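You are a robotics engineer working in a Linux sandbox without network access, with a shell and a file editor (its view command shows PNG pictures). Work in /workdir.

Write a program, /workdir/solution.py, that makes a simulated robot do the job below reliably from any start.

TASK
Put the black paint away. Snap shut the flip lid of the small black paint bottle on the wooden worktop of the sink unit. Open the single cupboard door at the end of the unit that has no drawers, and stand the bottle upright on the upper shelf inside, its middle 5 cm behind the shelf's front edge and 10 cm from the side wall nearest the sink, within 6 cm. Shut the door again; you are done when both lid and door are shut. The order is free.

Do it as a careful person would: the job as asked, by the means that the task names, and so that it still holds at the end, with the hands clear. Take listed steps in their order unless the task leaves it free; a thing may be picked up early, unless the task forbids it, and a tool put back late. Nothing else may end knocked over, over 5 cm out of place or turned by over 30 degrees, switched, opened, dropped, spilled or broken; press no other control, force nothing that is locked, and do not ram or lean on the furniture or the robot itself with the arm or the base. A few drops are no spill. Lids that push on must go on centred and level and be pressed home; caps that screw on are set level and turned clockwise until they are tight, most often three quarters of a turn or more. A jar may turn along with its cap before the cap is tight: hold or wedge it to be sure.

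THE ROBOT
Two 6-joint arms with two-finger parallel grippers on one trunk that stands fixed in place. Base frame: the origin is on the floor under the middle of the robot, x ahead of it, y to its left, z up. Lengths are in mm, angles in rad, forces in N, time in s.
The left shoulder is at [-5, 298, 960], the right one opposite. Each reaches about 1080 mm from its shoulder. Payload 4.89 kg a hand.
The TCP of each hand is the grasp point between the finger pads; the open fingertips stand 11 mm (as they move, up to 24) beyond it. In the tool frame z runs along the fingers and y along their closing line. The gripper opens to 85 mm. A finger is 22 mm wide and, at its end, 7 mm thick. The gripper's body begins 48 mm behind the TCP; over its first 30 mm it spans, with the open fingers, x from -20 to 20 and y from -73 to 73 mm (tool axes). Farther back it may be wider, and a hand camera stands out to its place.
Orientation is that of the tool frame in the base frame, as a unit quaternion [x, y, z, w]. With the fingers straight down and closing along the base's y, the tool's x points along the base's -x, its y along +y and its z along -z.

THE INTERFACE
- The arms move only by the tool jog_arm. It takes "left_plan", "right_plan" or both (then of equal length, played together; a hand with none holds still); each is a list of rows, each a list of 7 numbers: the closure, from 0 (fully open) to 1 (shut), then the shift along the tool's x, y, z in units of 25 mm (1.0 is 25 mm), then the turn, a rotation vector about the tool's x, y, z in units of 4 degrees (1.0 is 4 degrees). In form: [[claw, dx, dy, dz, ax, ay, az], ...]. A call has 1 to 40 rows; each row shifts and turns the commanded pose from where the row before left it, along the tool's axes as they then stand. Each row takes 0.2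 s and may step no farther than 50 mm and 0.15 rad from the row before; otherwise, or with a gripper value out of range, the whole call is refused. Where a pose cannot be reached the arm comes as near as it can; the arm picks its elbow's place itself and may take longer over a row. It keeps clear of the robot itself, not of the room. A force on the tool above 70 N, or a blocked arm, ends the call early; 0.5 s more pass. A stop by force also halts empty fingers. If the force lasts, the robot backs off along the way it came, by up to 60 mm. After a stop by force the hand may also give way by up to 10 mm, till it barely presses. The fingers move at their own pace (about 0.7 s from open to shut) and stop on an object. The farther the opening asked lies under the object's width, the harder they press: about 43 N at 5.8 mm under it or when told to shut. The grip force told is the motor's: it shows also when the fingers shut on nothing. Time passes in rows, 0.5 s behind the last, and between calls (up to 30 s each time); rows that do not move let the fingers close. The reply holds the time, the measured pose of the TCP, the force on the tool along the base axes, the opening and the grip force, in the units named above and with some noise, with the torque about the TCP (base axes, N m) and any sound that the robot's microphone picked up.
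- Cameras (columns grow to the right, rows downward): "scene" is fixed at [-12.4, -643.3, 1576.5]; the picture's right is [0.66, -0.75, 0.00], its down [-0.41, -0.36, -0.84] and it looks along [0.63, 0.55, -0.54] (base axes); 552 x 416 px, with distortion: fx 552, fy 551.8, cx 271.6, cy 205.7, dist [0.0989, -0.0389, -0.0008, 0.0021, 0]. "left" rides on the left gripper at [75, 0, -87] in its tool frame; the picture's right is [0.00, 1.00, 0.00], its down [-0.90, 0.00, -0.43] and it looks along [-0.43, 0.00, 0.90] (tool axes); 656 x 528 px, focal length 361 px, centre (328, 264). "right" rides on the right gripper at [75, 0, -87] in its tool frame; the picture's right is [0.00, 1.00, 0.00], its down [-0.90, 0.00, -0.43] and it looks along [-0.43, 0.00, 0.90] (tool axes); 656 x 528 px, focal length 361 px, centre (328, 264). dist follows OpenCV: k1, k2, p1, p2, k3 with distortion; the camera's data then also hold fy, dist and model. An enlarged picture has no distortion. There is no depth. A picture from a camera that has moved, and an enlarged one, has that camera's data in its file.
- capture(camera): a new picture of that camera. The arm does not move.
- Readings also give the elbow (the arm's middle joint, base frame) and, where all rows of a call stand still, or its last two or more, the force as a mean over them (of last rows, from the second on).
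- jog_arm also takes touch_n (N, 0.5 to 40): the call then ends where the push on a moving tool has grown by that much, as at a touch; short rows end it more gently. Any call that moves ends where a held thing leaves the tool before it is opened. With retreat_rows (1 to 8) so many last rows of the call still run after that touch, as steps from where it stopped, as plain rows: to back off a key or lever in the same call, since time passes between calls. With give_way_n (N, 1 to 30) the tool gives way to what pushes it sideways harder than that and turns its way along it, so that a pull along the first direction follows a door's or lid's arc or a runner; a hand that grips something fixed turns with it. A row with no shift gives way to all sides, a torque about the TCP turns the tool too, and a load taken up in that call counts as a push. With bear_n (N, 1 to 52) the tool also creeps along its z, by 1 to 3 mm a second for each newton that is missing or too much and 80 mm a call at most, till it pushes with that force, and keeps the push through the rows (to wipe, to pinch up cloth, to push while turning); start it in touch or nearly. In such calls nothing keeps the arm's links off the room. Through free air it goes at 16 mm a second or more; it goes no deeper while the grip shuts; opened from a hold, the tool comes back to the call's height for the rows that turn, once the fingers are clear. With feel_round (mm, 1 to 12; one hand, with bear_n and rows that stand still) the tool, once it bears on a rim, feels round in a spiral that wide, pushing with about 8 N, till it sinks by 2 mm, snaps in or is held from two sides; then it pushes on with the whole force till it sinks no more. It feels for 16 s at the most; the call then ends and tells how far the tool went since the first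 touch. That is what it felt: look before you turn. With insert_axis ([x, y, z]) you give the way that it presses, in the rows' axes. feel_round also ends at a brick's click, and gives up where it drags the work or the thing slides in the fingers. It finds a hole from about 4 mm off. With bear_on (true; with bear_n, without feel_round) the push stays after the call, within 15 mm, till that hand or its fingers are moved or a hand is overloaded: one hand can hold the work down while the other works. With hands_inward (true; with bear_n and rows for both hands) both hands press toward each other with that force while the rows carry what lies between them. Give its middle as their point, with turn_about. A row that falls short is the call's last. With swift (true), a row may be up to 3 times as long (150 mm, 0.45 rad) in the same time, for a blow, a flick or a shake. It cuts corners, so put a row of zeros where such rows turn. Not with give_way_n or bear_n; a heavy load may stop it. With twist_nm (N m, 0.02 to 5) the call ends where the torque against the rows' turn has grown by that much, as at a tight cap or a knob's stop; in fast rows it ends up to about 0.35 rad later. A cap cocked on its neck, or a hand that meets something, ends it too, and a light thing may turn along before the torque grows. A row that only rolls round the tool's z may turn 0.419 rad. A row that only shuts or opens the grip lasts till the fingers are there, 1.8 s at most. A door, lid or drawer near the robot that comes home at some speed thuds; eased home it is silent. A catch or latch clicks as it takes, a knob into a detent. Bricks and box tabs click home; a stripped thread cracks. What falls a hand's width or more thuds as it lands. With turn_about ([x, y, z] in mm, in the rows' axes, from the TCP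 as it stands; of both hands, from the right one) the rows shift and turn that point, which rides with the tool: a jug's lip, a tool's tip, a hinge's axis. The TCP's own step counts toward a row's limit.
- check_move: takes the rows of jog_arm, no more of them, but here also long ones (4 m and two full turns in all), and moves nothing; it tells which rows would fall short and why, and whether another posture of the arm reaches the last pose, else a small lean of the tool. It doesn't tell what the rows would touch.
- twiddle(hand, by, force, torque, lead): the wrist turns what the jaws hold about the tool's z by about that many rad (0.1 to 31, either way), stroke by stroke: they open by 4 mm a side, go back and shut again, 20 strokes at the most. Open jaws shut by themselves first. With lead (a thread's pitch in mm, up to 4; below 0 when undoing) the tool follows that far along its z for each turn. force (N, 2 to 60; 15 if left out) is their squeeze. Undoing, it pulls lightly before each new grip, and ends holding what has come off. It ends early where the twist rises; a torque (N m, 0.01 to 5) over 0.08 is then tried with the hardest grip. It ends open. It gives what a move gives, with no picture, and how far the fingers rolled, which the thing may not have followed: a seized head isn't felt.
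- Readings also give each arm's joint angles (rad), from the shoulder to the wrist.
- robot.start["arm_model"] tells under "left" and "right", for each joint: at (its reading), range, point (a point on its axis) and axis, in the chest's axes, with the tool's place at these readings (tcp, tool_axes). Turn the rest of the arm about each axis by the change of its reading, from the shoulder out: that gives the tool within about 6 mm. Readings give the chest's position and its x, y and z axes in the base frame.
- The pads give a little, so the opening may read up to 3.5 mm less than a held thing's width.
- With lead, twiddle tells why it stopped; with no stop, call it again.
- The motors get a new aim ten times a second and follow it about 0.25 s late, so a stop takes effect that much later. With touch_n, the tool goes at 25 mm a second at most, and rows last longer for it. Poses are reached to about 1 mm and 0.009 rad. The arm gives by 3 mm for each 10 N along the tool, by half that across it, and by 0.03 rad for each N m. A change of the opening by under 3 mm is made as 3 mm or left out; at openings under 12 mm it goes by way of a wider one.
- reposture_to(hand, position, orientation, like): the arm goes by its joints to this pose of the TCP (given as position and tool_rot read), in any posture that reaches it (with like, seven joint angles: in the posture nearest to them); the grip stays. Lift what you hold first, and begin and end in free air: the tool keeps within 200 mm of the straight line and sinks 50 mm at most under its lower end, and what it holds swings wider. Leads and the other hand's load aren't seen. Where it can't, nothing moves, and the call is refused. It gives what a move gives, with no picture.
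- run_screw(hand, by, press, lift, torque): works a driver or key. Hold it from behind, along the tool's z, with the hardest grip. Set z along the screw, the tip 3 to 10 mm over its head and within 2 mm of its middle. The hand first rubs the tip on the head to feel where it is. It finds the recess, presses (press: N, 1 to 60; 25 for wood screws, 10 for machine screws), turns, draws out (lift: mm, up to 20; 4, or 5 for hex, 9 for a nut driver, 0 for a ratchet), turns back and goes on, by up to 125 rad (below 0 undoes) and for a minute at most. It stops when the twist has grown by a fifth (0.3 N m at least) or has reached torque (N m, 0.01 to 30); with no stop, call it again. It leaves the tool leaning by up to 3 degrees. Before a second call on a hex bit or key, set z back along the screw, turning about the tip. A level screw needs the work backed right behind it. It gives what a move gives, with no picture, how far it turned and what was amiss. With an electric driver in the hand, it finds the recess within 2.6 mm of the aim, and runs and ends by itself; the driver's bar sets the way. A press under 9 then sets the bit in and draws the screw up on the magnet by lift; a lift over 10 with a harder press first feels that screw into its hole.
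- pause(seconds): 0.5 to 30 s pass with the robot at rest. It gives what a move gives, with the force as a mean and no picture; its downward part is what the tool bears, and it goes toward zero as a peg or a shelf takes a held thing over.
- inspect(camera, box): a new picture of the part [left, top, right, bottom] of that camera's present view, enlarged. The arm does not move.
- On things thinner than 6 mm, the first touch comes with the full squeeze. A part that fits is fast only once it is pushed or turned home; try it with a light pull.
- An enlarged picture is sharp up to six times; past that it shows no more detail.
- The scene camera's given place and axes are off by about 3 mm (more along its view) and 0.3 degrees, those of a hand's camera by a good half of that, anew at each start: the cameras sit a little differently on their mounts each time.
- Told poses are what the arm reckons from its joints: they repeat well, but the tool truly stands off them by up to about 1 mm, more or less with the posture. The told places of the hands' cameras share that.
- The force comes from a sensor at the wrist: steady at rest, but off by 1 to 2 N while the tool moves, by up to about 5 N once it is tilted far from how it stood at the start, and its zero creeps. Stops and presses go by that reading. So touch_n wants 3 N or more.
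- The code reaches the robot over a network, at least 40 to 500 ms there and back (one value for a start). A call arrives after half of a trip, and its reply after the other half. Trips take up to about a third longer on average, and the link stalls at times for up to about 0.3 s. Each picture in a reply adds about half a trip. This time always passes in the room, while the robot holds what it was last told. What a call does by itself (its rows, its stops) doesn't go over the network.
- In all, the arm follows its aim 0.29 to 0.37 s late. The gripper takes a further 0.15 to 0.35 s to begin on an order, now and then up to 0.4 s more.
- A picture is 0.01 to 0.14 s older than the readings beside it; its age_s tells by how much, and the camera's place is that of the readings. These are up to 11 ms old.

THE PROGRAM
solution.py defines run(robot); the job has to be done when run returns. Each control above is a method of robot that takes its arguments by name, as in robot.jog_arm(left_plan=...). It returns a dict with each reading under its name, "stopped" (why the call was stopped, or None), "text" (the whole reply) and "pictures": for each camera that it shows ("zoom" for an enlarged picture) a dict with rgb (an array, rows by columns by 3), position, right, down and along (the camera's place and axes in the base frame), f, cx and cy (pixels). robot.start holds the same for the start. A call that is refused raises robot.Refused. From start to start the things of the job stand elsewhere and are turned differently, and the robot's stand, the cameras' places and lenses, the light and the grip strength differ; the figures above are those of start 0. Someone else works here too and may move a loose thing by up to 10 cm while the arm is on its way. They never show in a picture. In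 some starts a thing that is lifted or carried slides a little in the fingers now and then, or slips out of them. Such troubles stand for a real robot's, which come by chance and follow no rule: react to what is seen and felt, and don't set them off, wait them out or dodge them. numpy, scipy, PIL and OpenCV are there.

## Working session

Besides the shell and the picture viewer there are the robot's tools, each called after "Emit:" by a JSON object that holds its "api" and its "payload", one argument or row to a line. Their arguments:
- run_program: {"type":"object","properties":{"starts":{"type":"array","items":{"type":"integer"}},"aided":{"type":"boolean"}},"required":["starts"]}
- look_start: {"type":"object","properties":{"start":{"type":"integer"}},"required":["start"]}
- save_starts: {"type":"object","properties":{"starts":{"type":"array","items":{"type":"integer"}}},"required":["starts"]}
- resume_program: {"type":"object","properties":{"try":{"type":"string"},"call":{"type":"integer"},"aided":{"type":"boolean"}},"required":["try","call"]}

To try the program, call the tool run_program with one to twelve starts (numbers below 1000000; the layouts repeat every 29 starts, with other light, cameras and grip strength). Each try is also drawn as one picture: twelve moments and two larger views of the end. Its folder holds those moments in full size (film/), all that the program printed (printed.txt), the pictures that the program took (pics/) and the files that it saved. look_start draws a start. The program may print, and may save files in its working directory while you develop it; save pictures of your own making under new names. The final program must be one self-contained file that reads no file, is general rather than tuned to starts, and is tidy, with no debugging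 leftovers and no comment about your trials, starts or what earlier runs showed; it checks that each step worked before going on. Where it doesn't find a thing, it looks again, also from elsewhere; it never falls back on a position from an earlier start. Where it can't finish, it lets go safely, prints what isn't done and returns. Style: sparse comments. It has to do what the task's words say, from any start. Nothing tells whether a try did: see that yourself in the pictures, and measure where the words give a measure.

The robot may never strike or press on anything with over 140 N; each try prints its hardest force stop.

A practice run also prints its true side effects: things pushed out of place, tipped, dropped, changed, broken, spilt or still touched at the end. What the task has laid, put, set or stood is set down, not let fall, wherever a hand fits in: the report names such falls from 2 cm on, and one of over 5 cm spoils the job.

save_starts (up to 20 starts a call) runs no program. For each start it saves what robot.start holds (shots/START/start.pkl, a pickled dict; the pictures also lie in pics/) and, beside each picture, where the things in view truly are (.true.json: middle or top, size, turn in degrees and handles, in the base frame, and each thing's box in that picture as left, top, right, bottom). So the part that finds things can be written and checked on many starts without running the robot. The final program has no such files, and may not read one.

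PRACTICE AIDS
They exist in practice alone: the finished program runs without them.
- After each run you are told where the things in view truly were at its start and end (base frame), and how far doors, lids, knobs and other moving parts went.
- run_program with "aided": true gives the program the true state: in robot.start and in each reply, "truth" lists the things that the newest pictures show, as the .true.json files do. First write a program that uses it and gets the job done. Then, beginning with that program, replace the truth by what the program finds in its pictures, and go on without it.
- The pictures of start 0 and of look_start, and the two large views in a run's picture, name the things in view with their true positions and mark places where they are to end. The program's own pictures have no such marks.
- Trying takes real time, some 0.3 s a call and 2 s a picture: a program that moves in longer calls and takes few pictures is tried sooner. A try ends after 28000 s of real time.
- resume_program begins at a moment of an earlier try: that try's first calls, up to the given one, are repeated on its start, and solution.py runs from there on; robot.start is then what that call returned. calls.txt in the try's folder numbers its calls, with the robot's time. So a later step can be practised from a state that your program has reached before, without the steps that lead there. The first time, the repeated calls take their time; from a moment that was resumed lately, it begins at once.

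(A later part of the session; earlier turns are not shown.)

```bash
cd /workdir && cat src/c_vision.py src/d_find.py src/aided_main.py src/dev.py
```

```text
def unit_vectors(v):
    return v / np.maximum(np.linalg.norm(v, axis=-1, keepdims=True), 1e-9)


def grid(*axes):
    return np.stack(np.meshgrid(*axes, indexing="ij"), -1).reshape(-1, len(axes))


def span(half, step):
    return np.arange(-half, half + step / 2., step)


class View:
    def __init__(self, picture):
        self.eye = np.array(picture["position"], float)
        self.axes = np.array([picture[key] for key in ("right", "down", "along")], float)
        self.focal = np.array([picture["f"], picture.get("fy", picture["f"])])
        self.centre = np.array([picture["cx"], picture["cy"]]) - 0.5
        self.dist = picture.get("dist")
        rgb = cv2.GaussianBlur(np.asarray(picture["rgb"])[..., :3].astype(np.float32) / 255., (0, 0), 1.)
        self.du, self.dv = (cv2.Sobel(rgb, cv2.CV_32F, *way, scale=0.125) for way in ((1, 0), (0, 1)))
        self.grey = rgb.mean(2)
        v, u = np.indices(self.grey.shape)
        across, down = np.abs(u - self.centre[0]) / self.focal[0], (v - self.centre[1]) / self.focal[1]
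        fingers = (down > 0.11) & (across > 0.3) & (across < 0.4 + 1.6 * down) | (down > 0.6)
        self.open_grey = np.where(fingers, np.nan, self.grey).astype(np.float32)

    def pixels(self, points):
        local = (points - self.eye) @ self.axes.T
        flat = local[..., :2] / np.maximum(local[..., 2:], 1.)
        if self.dist is not None:
            k1, k2, p1, p2, k3 = self.dist
            flat = np.clip(flat, -1.5, 1.5)
            a, b = flat[..., :1], flat[..., 1:]
            r2 = a * a + b * b
            flat = flat * (1. + r2 * (k1 + r2 * (k2 + r2 * k3)) + 2. * (p1 * b + p2 * a)) + r2 * [p2, p1]
        return flat * self.focal + self.centre

    @staticmethod
    def sample(image, pixels, outside):
        flat = np.clip(pixels, -9., 9999.).reshape(-1, 2).astype(np.float32)
        padded = np.pad(flat, ((0, -len(flat) % 1024), (0, 0))).reshape(-1, 1024, 2)
        values = cv2.remap(image, padded, None, cv2.INTER_LINEAR, borderValue=outside)
        return values.reshape(-1, *image.shape[2:])[:len(flat)].reshape(pixels.shape[:-1] + image.shape[2:])

    def brightness(self, points):
        """NaN outside the picture and behind the open fingers."""
        return self.sample(self.open_grey, self.pixels(points), np.nan)

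    def edge(self, points, tangents, faint=0.012):
        """0 to 1: how clearly the picture has an edge along each tangent."""
        at = self.pixels(points)
        way = unit_vectors(self.pixels(points + 0.5 * tangents) - at).astype(np.float32)
        du, dv = self.sample(self.du, at, 0.), self.sample(self.dv, at, 0.)
        across = np.linalg.norm(du * way[..., 1:] - dv * way[..., :1], axis=-1)
        along = np.linalg.norm(du * way[..., :1] + dv * way[..., 1:], axis=-1)
        return np.maximum(across - 2. * along, 0.) / (across + 1.7 * faint)


def facing(view, feet, axes):
    """For bottles (n, 3): foot, axis, way to the camera and sideways, each (n, 1, 3)."""
    axes = np.broadcast_to(axes, feet.shape)
    side = unit_vectors(np.cross(axes, view.eye - feet))
    return feet[:, None], axes[:, None], np.cross(side, axes)[:, None], side[:, None]


def on_bottle(frame, spots):
    """Points for rows of (height, radius, degrees round from the camera's side)."""
    foot, axis, front, side = frame
    height, radius, turn = spots[:, :1], spots[:, 1:2], np.radians(spots[:, 2:])
    return foot + height * axis + radius * (np.cos(turn) * front + np.sin(turn) * side)


def bottle_contrast(view, feet, axes=Z):
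    """How much darker the upper body is than both the cap and what lies beside it."""
    frame = facing(view, feet, axes)

    def shade(*spots):
        return np.log(view.brightness(on_bottle(frame, grid(*spots))) + 0.05)

    body = shade([56., 64., 72.], [BODY_R], [-40., 0., 40.])
    dark = 0.5 * (body.mean(1) + body.max(1))
    cap = shade([86., 91.], [CAP_R], [-35., 0., 35.]).mean(1)
    left, right = (shade([50., 60., 70.], [BODY_R + 6.], [turn]).mean(1) for turn in (-88., 88.))
    lower = shade([8., 22., 36.], [BODY_R + 7.], [-88., 88.]).mean(1)
    beside = (left + right + np.fmax(lower, np.minimum(left, right))) / 3.
    return np.nan_to_num(0.6 * np.minimum(cap, beside) + 0.4 * np.minimum(cap, np.minimum(left, right)) - dark)


def bottle_outline(view, feet, axes=Z, lowest=0.):
    """How well the cap, the flanks, the label and the foot lie on edges."""
    frame = _, axis, front, side = facing(view, feet, axes)
    rings = [(CAP_FOOT, CAP_R, 70., 5.), (LABEL[1], BODY_R, 55., 14.), (LABEL[0], BODY_R, 50., 25.),
             (0.8, BODY_R - 0.5, 50., 12.5)]
    spots = np.vstack([grid([h], [r], span(half, step)) for h, r, half, step in rings if h >= lowest])
    turn = np.radians(spots[:, 2:])
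    round_edges = view.edge(on_bottle(frame, spots), np.cos(turn) * side - np.sin(turn) * front, 0.04)
    spots = np.vstack([grid(np.arange(max(lowest, 6.), SHOULDER, 5.), [BODY_R], [-82., 82.]),
                       grid([85., 87., 89., 91., 93.], [CAP_R], [-83., 83.])])
    return np.hstack([round_edges, view.edge(on_bottle(frame, spots), axis, 0.025)]).mean(1)


def lid_outline(view, foot, hinges, angles):
    """How well the lid's rims lie on edges, for hinge bearings and lid angles in degrees."""
    hinges, angles = (np.radians(v)[:, None, None] for v in np.broadcast_arrays(hinges, angles))
    back = np.cos(hinges) * X + np.sin(hinges) * Y
    along = np.sin(angles) * Z - np.cos(angles) * back
    normal = np.cos(angles) * Z + np.sin(angles) * back
    side = np.cross(normal, along)
    turn = np.radians(np.arange(-155., 156., 10.))[:, None]
    out = np.cos(turn) * along + np.sin(turn) * side
    tangent = np.cos(turn) * side - np.sin(turn) * along
    total = weight = 0.
    for lift, sign in ((1., -1.), (LID_THICK, 1.)):
        points = foot + HINGE_Z * Z + HINGE_R * (back + along) + lift * normal + CAP_R * out
        sight = unit_vectors(view.eye - points)
        seen = (sign * (sight * normal).sum(-1) > 0.) | ((sight * out).sum(-1) > 0.)
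        length = seen * np.linalg.norm(np.cross(tangent, sight), axis=-1)
        total = total + (length * view.edge(points, tangent)).sum(1)
        weight = weight + length.sum(1)
    return total / (weight + 8.)


def climb(score, start, halves, steps, rounds=2):
    """Best point of a grid round start, and of ever finer grids round that."""
    best, halves, steps = np.array(start, float), np.array(halves, float), np.array(steps, float)
    for _ in range(rounds):
        trials = best + grid(*(span(half, step) for half, step in zip(halves, steps)))
        scores = score(trials)
        best = trials[np.argmax(scores)]
        halves, steps = np.minimum(halves, steps), steps / 2.
    return best, float(scores.max())


def find_standing(view, centre, halves):
    """Foot of the bottle standing within halves (x, y) of centre, at its height; else None."""
    feet = centre + grid(span(halves[0], 4.), span(halves[1], 4.), [0.])
    contrast = bottle_contrast(view, feet)
    best, best_score = None, 0.
    for _ in range(3):
        top = np.argmax(contrast)
        if contrast[top] < MIN_CONTRAST:
            break
        foot, outline = climb(lambda f: bottle_outline(view, f) + 0.1 * bottle_contrast(view, f),
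                              feet[top], (12., 6., 0.), (1.5, 1., 1.), 3)
        if outline > best_score:
            best, best_score = foot, outline
        contrast[np.linalg.norm(feet - feet[top], axis=1) < 25.] = 0.
    return best, best_score, float(bottle_contrast(view, best[None])[0]) if best is not None else 0


def settle(view, foot):
    """The foot as this camera sees it, which takes up the error of its mount."""
    return climb(lambda f: bottle_outline(view, f, lowest=45.), foot, (4., 4., 4.), (1., 1., 1.), 3)[0]


def read_lid(sights, angles=(110.,)):
    """Hinge bearing, lid angle and fit from (view, foot) pairs."""
    trials = grid(np.arange(0., 360., 3.), angles)
    scores = np.mean([lid_outline(view, settle(view, foot), *trials.T) for view, foot in sights], 0)
    top=np.argmax(scores)
    return (*trials[top], scores.max(), scores[np.abs(wrap(trials[:,0]-trials[top,0]))>25].max())


MIN_CONTRAST = 0.3
class View:
    def __init__(self,p): pass
def run(robot):
    L,R=Hand(robot,'left'),Hand(robot,'right')
    T=robot.T
    P=np.array(T['wash-up unit cupboard door']['pivot'])*[1,1,0]; U=Unit(P,0.)
    park_l=(np.array([540.,380.,1250.]),attitude(0,80,180))
    L.go(park_l); L.look()
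    L.go((U.at(-90,30,1200),attitude(0,85,180))); L.look(); L.go(park_l)
    R.reposture(np.array([430.,-230.,1200.]),attitude(0,30),RIGHT_POSTURE)
    R.go((np.array([480.,-200.,1130.]),attitude(0,30))); R.look()
    def bottle():
        b=np.array(T['black paint bottle']['centre']); b[2]=TOP
        return b,bearing(np.cross(T['black paint flip lid']['axis'],Z))
    foot,hinge=bottle()
    az=bearing(foot-R.base); lo,hi=az-48,az+28
    def off(h,p,d,z=52): 
        rot=attitude(h,p); return foot+z*Z-d*rot[:,2],rot
    R.go(off(lo+10,35,90,75)); R.look(); foot,hinge=bottle()
    R.go(off(hi,35,90,75)); R.look(); foot,hinge=bottle()
    want=bearing(L.base-foot)-5
    d=wrap(want-hinge); print('turn',d,'lo,hi',lo,hi,'want',want)
    h=hi if d<0 else hi-min(d,hi-lo)
    R.go(off(h,15,70)); R.look(); foot,hinge=bottle()
    R.go(off(h,15,0),step=25)
    while abs(d)>12:
        s=np.clip(d,lo-hi,hi-lo)
        h0=hi if s<0 else hi-s
        R.go(off(h0,15,0))
        R.grip(30)
        R.follow([off(h0+s,15,0)],turn=.1)
        R.look()
        R.grip(65); d-=s
    R.go(off(hi,15,0)); R.grip(29); R.look(); foot,hinge=bottle()
    foot=R.p*[1,1,0]+TOP*Z
    f=-level(hinge); piv=foot+HINGE_Z*Z-HINGE_R*f
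    for pitch in (70,65,60,55,50,45,40):
        rot=attitude(bearing(f),pitch,-90)
        if L.reaches(piv+30*f+20*Z-TIP*rot[:,2],rot): break
    print('pitch',pitch)
    def at(a,r=19,gap=0):
        a=np.radians(a); u=f*np.cos(a)+Z*np.sin(a); n=-f*np.sin(a)+Z*np.cos(a)
        return piv+r*u+(LID_THICK+gap+7*abs(n@rot[:,1]))*n-TIP*rot[:,2],rot
    L.opening(0)
    pre=at(115,gap=25)[0]
    L.go((pre-100*f+80*Z,rot),(pre+15*Z,rot))
    L.follow([at(115,gap=6)]+[at(a,r=19+(100-a)*.06,gap=2) for a in range(110,19,-10)]+[(piv+23*f+13*Z-TIP*rot[:,2]+7*np.sign(rot[2,1])*rot[:,1],rot)],step=6)
    R.look()
    p0=L.p.copy()
    for n in (40,40,):
        L.follow([(L.p-40*Z,rot)],step=2,touch_n=n)
        print('PRESS',L.p-p0,L.force,T['black paint flip lid']['now'],(L.p+TIP*rot[:,2])[2]-7*abs(rot[2,1]))
        if L.clicked: break
    R.look()
    L.follow([(L.p+40*Z,rot)]); L.go((pre-100*f+80*Z,rot)); R.look()
    R.grip(85); R.go(off(hi,15,80),step=25); R.look()
    park_r=(U.at(-230,-750,1080),attitude(0,25))
    R.go(park_r)
    # door
    hr=attitude(0,50,180)
    L.opening(50)
    L.go((U.at(-220,-330,1050),U.rot@hr),U.swung(0,BAR+[-110,0,60],hr)); L.look()
    L.go(U.swung(0,BAR-30*hr[:,2],hr))
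    L.follow([U.swung(0,BAR,hr)],touch_n=10)
    L.grip(0)
    L.follow([U.swung(a,BAR,hr) for a in list(np.arange(.5,4,.5))+list(range(4,37,2))],give_way_n=10)
    L.grip(50)
    tr=attitude(90,90,180); tp=np.array([9.,-300,DOOR_TOP-8])
    L.go(U.swung(36,BAR-70*hr[:,2],hr),step=25)
    L.opening(85)
    L.go(U.swung(36,BAR+[-70,60,250],attitude(0,75,180)),U.swung(36,tp+90*Z,tr)); L.look()
    L.go(U.swung(36,tp+30*Z,tr))
    L.follow([U.swung(36,tp,tr)],touch_n=10)
    L.grip(14)
    wide=min(80,np.degrees(np.arcsin(min(1,(P[0]-235)/DOOR_WIDTH))))
    L.follow([U.swung(a,tp,tr) for a in np.linspace(36,wide,16)[1:]],give_way_n=10)
    print('door',T['wash-up unit cupboard door']['now'])
    R.go((U.at(-150,-450,900),attitude(5,20)),(U.at(-110,-400,720),attitude(5,20))); R.look()
    R.go((U.at(-110,-400,570),attitude(5,0))); R.look()
    print({k:(v['centre'] if 'centre' in v else v,v.get('size')) for k,v in T.items()})
    foot,hinge=bottle()
    R.go((U.at(-150,-450,900),attitude(5,10)),(foot+[-140,0,80],attitude(10,10)),off(10,3,75,52)); R.look()
    foot,hinge=bottle()
    R.go(off(10,3,0,42),step=25)
    R.grip(0); R.look()
    rot=attitude(10,3); R.follow([(R.p+25*Z,rot)],step=12); R.look()
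    goal=U.at(SHELF_FRONT+50,SIDE_WALL+100,SHELF_Z+42)
    rot2=attitude(12,3)
    R.go((U.at(-125,U.local(R.p)[1],R.p[2]),rot),step=35); R.look(); R.go((goal+25*Z-215*level(12),rot2),step=35); R.look()
    R.go((goal+25*Z,rot2),step=25); R.look()
    R.follow([(goal-25*Z,rot2)],step=3,touch_n=4)
    R.grip(58)
    R.go((R.p-110*level(12),rot2),step=20); R.look()
    R.go((U.at(-150,-450,620),rot2),(U.at(-200,-600,950),attitude(0,20)),park_r)
    L.follow([U.swung(a,tp,tr) for a in np.linspace(wide,36,16)[1:]],give_way_n=10)
    L.grip(85); L.go(U.swung(36,tp+90*Z,tr))
    L.opening(60)
    L.go(U.swung(36,BAR+[-70,60,250],attitude(0,75,180)),U.swung(36,BAR-70*hr[:,2],hr)); L.look()
    L.follow([U.swung(36,BAR,hr)],touch_n=10)
    L.grip(0)
    L.follow([U.swung(a,BAR,hr) for a in list(range(34,4,-2))+list(np.arange(4,-.1,-.5))],give_way_n=10)
    L.grip(50)
    L.go(U.swung(0,BAR+[-110,0,60],hr),step=25); L.look()
    L.go((U.at(-220,-330,1050),U.rot@hr),park_l)


import pickle, time, inspect as _insp
def _log(*a):
    with open('log.txt','a') as f: _print(*a,file=f)
_print=print
def print(*a):
    _log('   ',*a)
    if a and isinstance(a[0],str) and a[0].startswith(('Not done','Done','!')): _print(*a)
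class _Spy:
    def __init__(s,robot):
        s._r=robot; s.start=robot.start; s.Refused=robot.Refused; s.T={}; s._n=0; s._k=0; s._upd(robot.start); s._log=[]; s._t=time.process_time()
    def _upd(s,r):
        t=r.get('truth')
        if t:
            for x in (t['things'] if isinstance(t,dict) else t): s.T[x['name']]=x
    def __getattr__(s,name):
        def f(**k):
            cpu=time.process_time()-s._t
            r=getattr(s._r,name)(**k); s._n+=1; s._upd(r); s._t=time.process_time()
            fn=[x.function for x in _insp.stack(0)[1:] if x.function not in('send','follow','go','run','<module>','look','<listcomp>','_run_code','_run_module_as_main')][:2]
            cpu=f' cpu{cpu:.1f}' if cpu>1 else ''
            if name in('capture','inspect'):
                p=list(r['pictures'].values())[0]
                s._log.append(dict(call=s._n,cam=k['camera'],fn=fn,pic={a:b for a,b in p.items() if a!='rgb'},truth=dict(s.T),taken=r.get('taken'),last=getattr(s,'_last',None)))
                pickle.dump(s._log,open('log.pkl','wb'))
                _log(f'#{s._n} pic{len(s._log)} {k["camera"]}',*fn,cpu,*([s.T['black paint bottle'][x] for x in('centre','yaw','tilt')] if 'black paint bottle' in s.T else []))
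            elif 'left_position' in r:
                s._last={a:b for a,b in r.items() if a.startswith(('left','right'))}
                h=k.get('hand') or ('left' if 'left_plan' in k else 'right')
                ex=[l[:75] for l in r['text'].split('\n') if not l.startswith(('left_','right_','chest','clock')) and 'joints allow' not in l]
                _log(f'#{s._n}',*fn,h[0],r['clock'],r[h+'_position'],'F',r[h+'_contact_force'],'w',r[h+'_gripper_width'],r[h+'_gripper_force'],*ex,cpu)
            return r
        return f
_run=run
def run(robot):
    np.set_printoptions(precision=1,suppress=True,linewidth=200)
    _run(_Spy(robot))
```

```bash
cd /workdir && cat data.py t2.py t3.py ov.py mont.py; ls runs; ls runs/007_start0 runs/007_start0/pics | head -80
```

```text
import pickle,glob,numpy as np,os
from PIL import Image
def load(run):
    L=pickle.load(open(run+'/log.pkl','rb'))
    fs=[f for f in sorted(glob.glob(run+'/pics/*.png')) if not os.path.basename(f).startswith('000')]
    assert len(fs)==len(L),(run,len(fs),len(L))
    for e,f in zip(L,fs): e['file']=f; e['run']=run
    return L
def picture(e):
    p=dict(e['pic']); p['rgb']=np.array(Image.open(e['file']).convert('RGB')); return p
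def bottle(e):
    T=e['truth']; b=T['black paint bottle']; l=T['black paint flip lid']
    h=np.cross(l['axis'],[0,0,1.])
    return np.array(b['centre'])-[0,0,46],np.degrees(np.arctan2(h[1],h[0])),l['now']
def origin(e): return np.array(e['truth']['wash-up unit cupboard door']['pivot'])*[1,1,0]
from data import *
from v import *
import time
np.set_printoptions(precision=1,suppress=True,linewidth=200)
runs=sorted(glob.glob('runs/00[67]*'))
for r in runs:
    L=load(r); o=r.startswith('runs/007'); s=r[5:]
    e=L[1+o]; V=View(picture(e)); ft,h,a=bottle(e); O=origin(e); t=time.process_time()
    f,sc,c=find_standing(V,O+[130,-520,910],(170,330)); s+=f' {(f-ft)[:2]} {sc:.2f} {c:.1f} {time.process_time()-t:.1f}s'
    S=[]
    for e in L[2+o:5+o]:
        V=View(picture(e)); f,sc,c=find_standing(V,ft,(100,100)); S.append((V,f))
        l=read_lid(S[-1:]); s+=f' | {(f-ft)[:2]} {sc:.2f} {c:.1f} h{wrap(l[0]-h):4.0f} {l[2]:.2f}/{l[3]:.2f}'
    l=read_lid(S[:2]); s+=f' || {wrap(l[0]-h):4.0f} {l[2]:.2f}/{l[3]:.2f} |hand'
    for e in L[5+o:]:
        ft,h,a=bottle(e)
        if e['cam']=='right' and a>105 and e['last']['right_gripper_width']<40:
            l=read_lid([(View(picture(e)),ft)]); s+=f' {wrap(l[0]-h):.0f} {l[2]:.2f}/{l[3]:.2f}'
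    print(s)
from data import *
from v import *
from scipy.optimize import minimize
np.set_printoptions(precision=2,suppress=True,linewidth=200)
S=[]
for r in sorted(glob.glob('runs/00[67]*')):
    L=load(r); o=r.startswith('runs/007')
    for e in L[2+o:]:
        ft,h,a=bottle(e)
        if e['cam']=='right' and a>105:
            V=View(picture(e)); S.append((V,settle(V,ft),h))
print(len(S))
def sc(p,V,foot,h):
    hr,hz,c,l0,l1,rad=p; a=np.radians(110); back=level(h); al=np.sin(a)*Z-np.cos(a)*back; n=np.cos(a)*Z+np.sin(a)*back; s=np.cross(n,al)
    t=np.radians(np.arange(-155.,156.,10))[:,None]; out=np.cos(t)*al+np.sin(t)*s; tg=np.cos(t)*s-np.sin(t)*al; T=W=0
    for l,sg in((l0,-1),(l1,1)):
        P=foot+hz*Z+hr*back+c*al+l*n+rad*out; si=unit_vectors(V.eye-P); seen=(sg*si@n>0)|((si*out).sum(-1)>0)
        T+=(seen*V.edge(P,tg)).sum(); W+=seen.sum()
    return T/W
f=lambda x:-np.mean([sc((14,94,*x),*s) for s in S])
for x0 in([14,0,5,13],[14.5,-.5,4.5,13]):
    r=minimize(f,x0,method='Nelder-Mead',options=dict(initial_simplex=np.vstack([x0,x0+.6*np.eye(4)]),xatol=.05,fatol=1e-3)); print(r.x,r.fun)
from data import *
from v import *
def lidpts(foot,h,a):
    back=level(h); a=np.radians(a); al=np.sin(a)*Z-np.cos(a)*back; n=np.cos(a)*Z+np.sin(a)*back; s=np.cross(n,al); t=np.radians(np.arange(0,360,15))[:,None]
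    return np.vstack([foot+HINGE_Z*Z+HINGE_R*(back+al)+l*n+CAP_R*(np.cos(t)*al+np.sin(t)*s) for l in(1,LID_THICK)])
def crop(e,foot,h,a,size=330,half=42):
    p=picture(e); V=View(p); c=V.pixels(foot+95*Z); r=half*V.focal[0]/np.linalg.norm(foot+95*Z-V.eye); k=size/(2*r)
    im=cv2.warpAffine(p['rgb'],np.array([[k,0,k*(r-c[0])],[0,k,k*(r-c[1])]]),(size,size),flags=cv2.INTER_CUBIC)
    fr=facing(V,foot[None],Z)
    for P,col in((lidpts(foot,h,a),(255,0,0)),(on_bottle(fr,np.vstack([grid([CAP_FOOT],[13],span(70,20)),grid([60,70],[17],[-82,82])]))[0],(0,200,0))):
        for q in (V.pixels(P)-c+r)*k: cv2.circle(im,(int(q[0]),int(q[1])),1,col,-1)
    return im
def sheet(ims,cols=6):
    while len(ims)%cols: ims.append(ims[0]*0)
    Image.fromarray(np.vstack([np.hstack(ims[i:i+cols]) for i in range(0,len(ims),cols)])).save('pics/a.png')
if __name__=='__main__':
    ims=[]
    for r in('runs/007_start2','runs/007_start13','runs/007_start6'):
        L=load(r)
        for e in L[3:9]:
            ft,h,a=bottle(e); f=settle(View(picture(e)),ft); print((f-ft).round(1),end=''); ims.append(crop(e,f,h,a,300))
    sheet(ims)
import sys
from PIL import Image, ImageDraw
out=sys.argv[1]; cols=int(sys.argv[2]); w=int(sys.argv[3]); fs=sys.argv[4:]
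h=int(w*0.805)
W=Image.new('RGB',(cols*w,((len(fs)+cols-1)//cols)*h))
for i,f in enumerate(fs):
    im=Image.open(f).convert('RGB'); s=min(w/im.width,h/im.height); im=im.resize((int(im.width*s),int(im.height*s)),Image.LANCZOS)
    ImageDraw.Draw(im).text((3,3),f.replace('runs/','').replace('pics/',''),fill=(255,255,0))
    W.paste(im,((i%cols)*w,(i//cols)*h))
W.save(out)
002_start0
003_start0
004_start0
005_start0
006_start10
006_start11
006_start15
006_start16
006_start3
006_start4
006_start7
006_start8
007_start0
007_start1
007_start11
007_start12
007_start13
007_start14
007_start17
007_start18
007_start2
007_start5
007_start6
007_start9
runs/007_start0:
calls.txt
film
film.png
log.pkl
log.txt
pics
printed.txt
solution.py

runs/007_start0/pics:
000_left.json
000_left.png
000_right.json
000_right.png
000_scene.json
000_scene.png
002_left.json
002_left.png
004_left.json
004_left.png
010_right.json
010_right.png
013_right.json
013_right.png
015_right.json
015_right.png
018_right.json
018_right.png
024_right.json
024_right.png
029_right.json
029_right.png
035_right.json
035_right.png
038_right.json
038_right.png
041_right.json
041_right.png
045_right.json
045_right.png
050_left.json
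050_left.png
061_left.json
061_left.png
069_right.json
069_right.png
071_right.json
071_right.png
074_right.json
074_right.png
077_right.json
077_right.png
080_right.json
080_right.png
082_right.json
082_right.png
086_right.json
086_right.png
089_right.json
089_right.png
094_right.json
094_right.png
102_left.json
102_left.png
111_left.json
111_left.png
```

```bash
cd /workdir && python mont.py pics/a.png 4 480 $(for s in 0 1 2 5 6 9; do ls runs/007_start$s/pics/*_left.png | sed -n 2,3p; done) && python mont.py pics/b.png 4 480 $(for s in 0 1 2 5 6 9; do ls runs/007_start$s/pics/000_scene.png; ls runs/007_start$s/pics/*_right.png | sed -n 2p; done)
```

```text
(no output)
```

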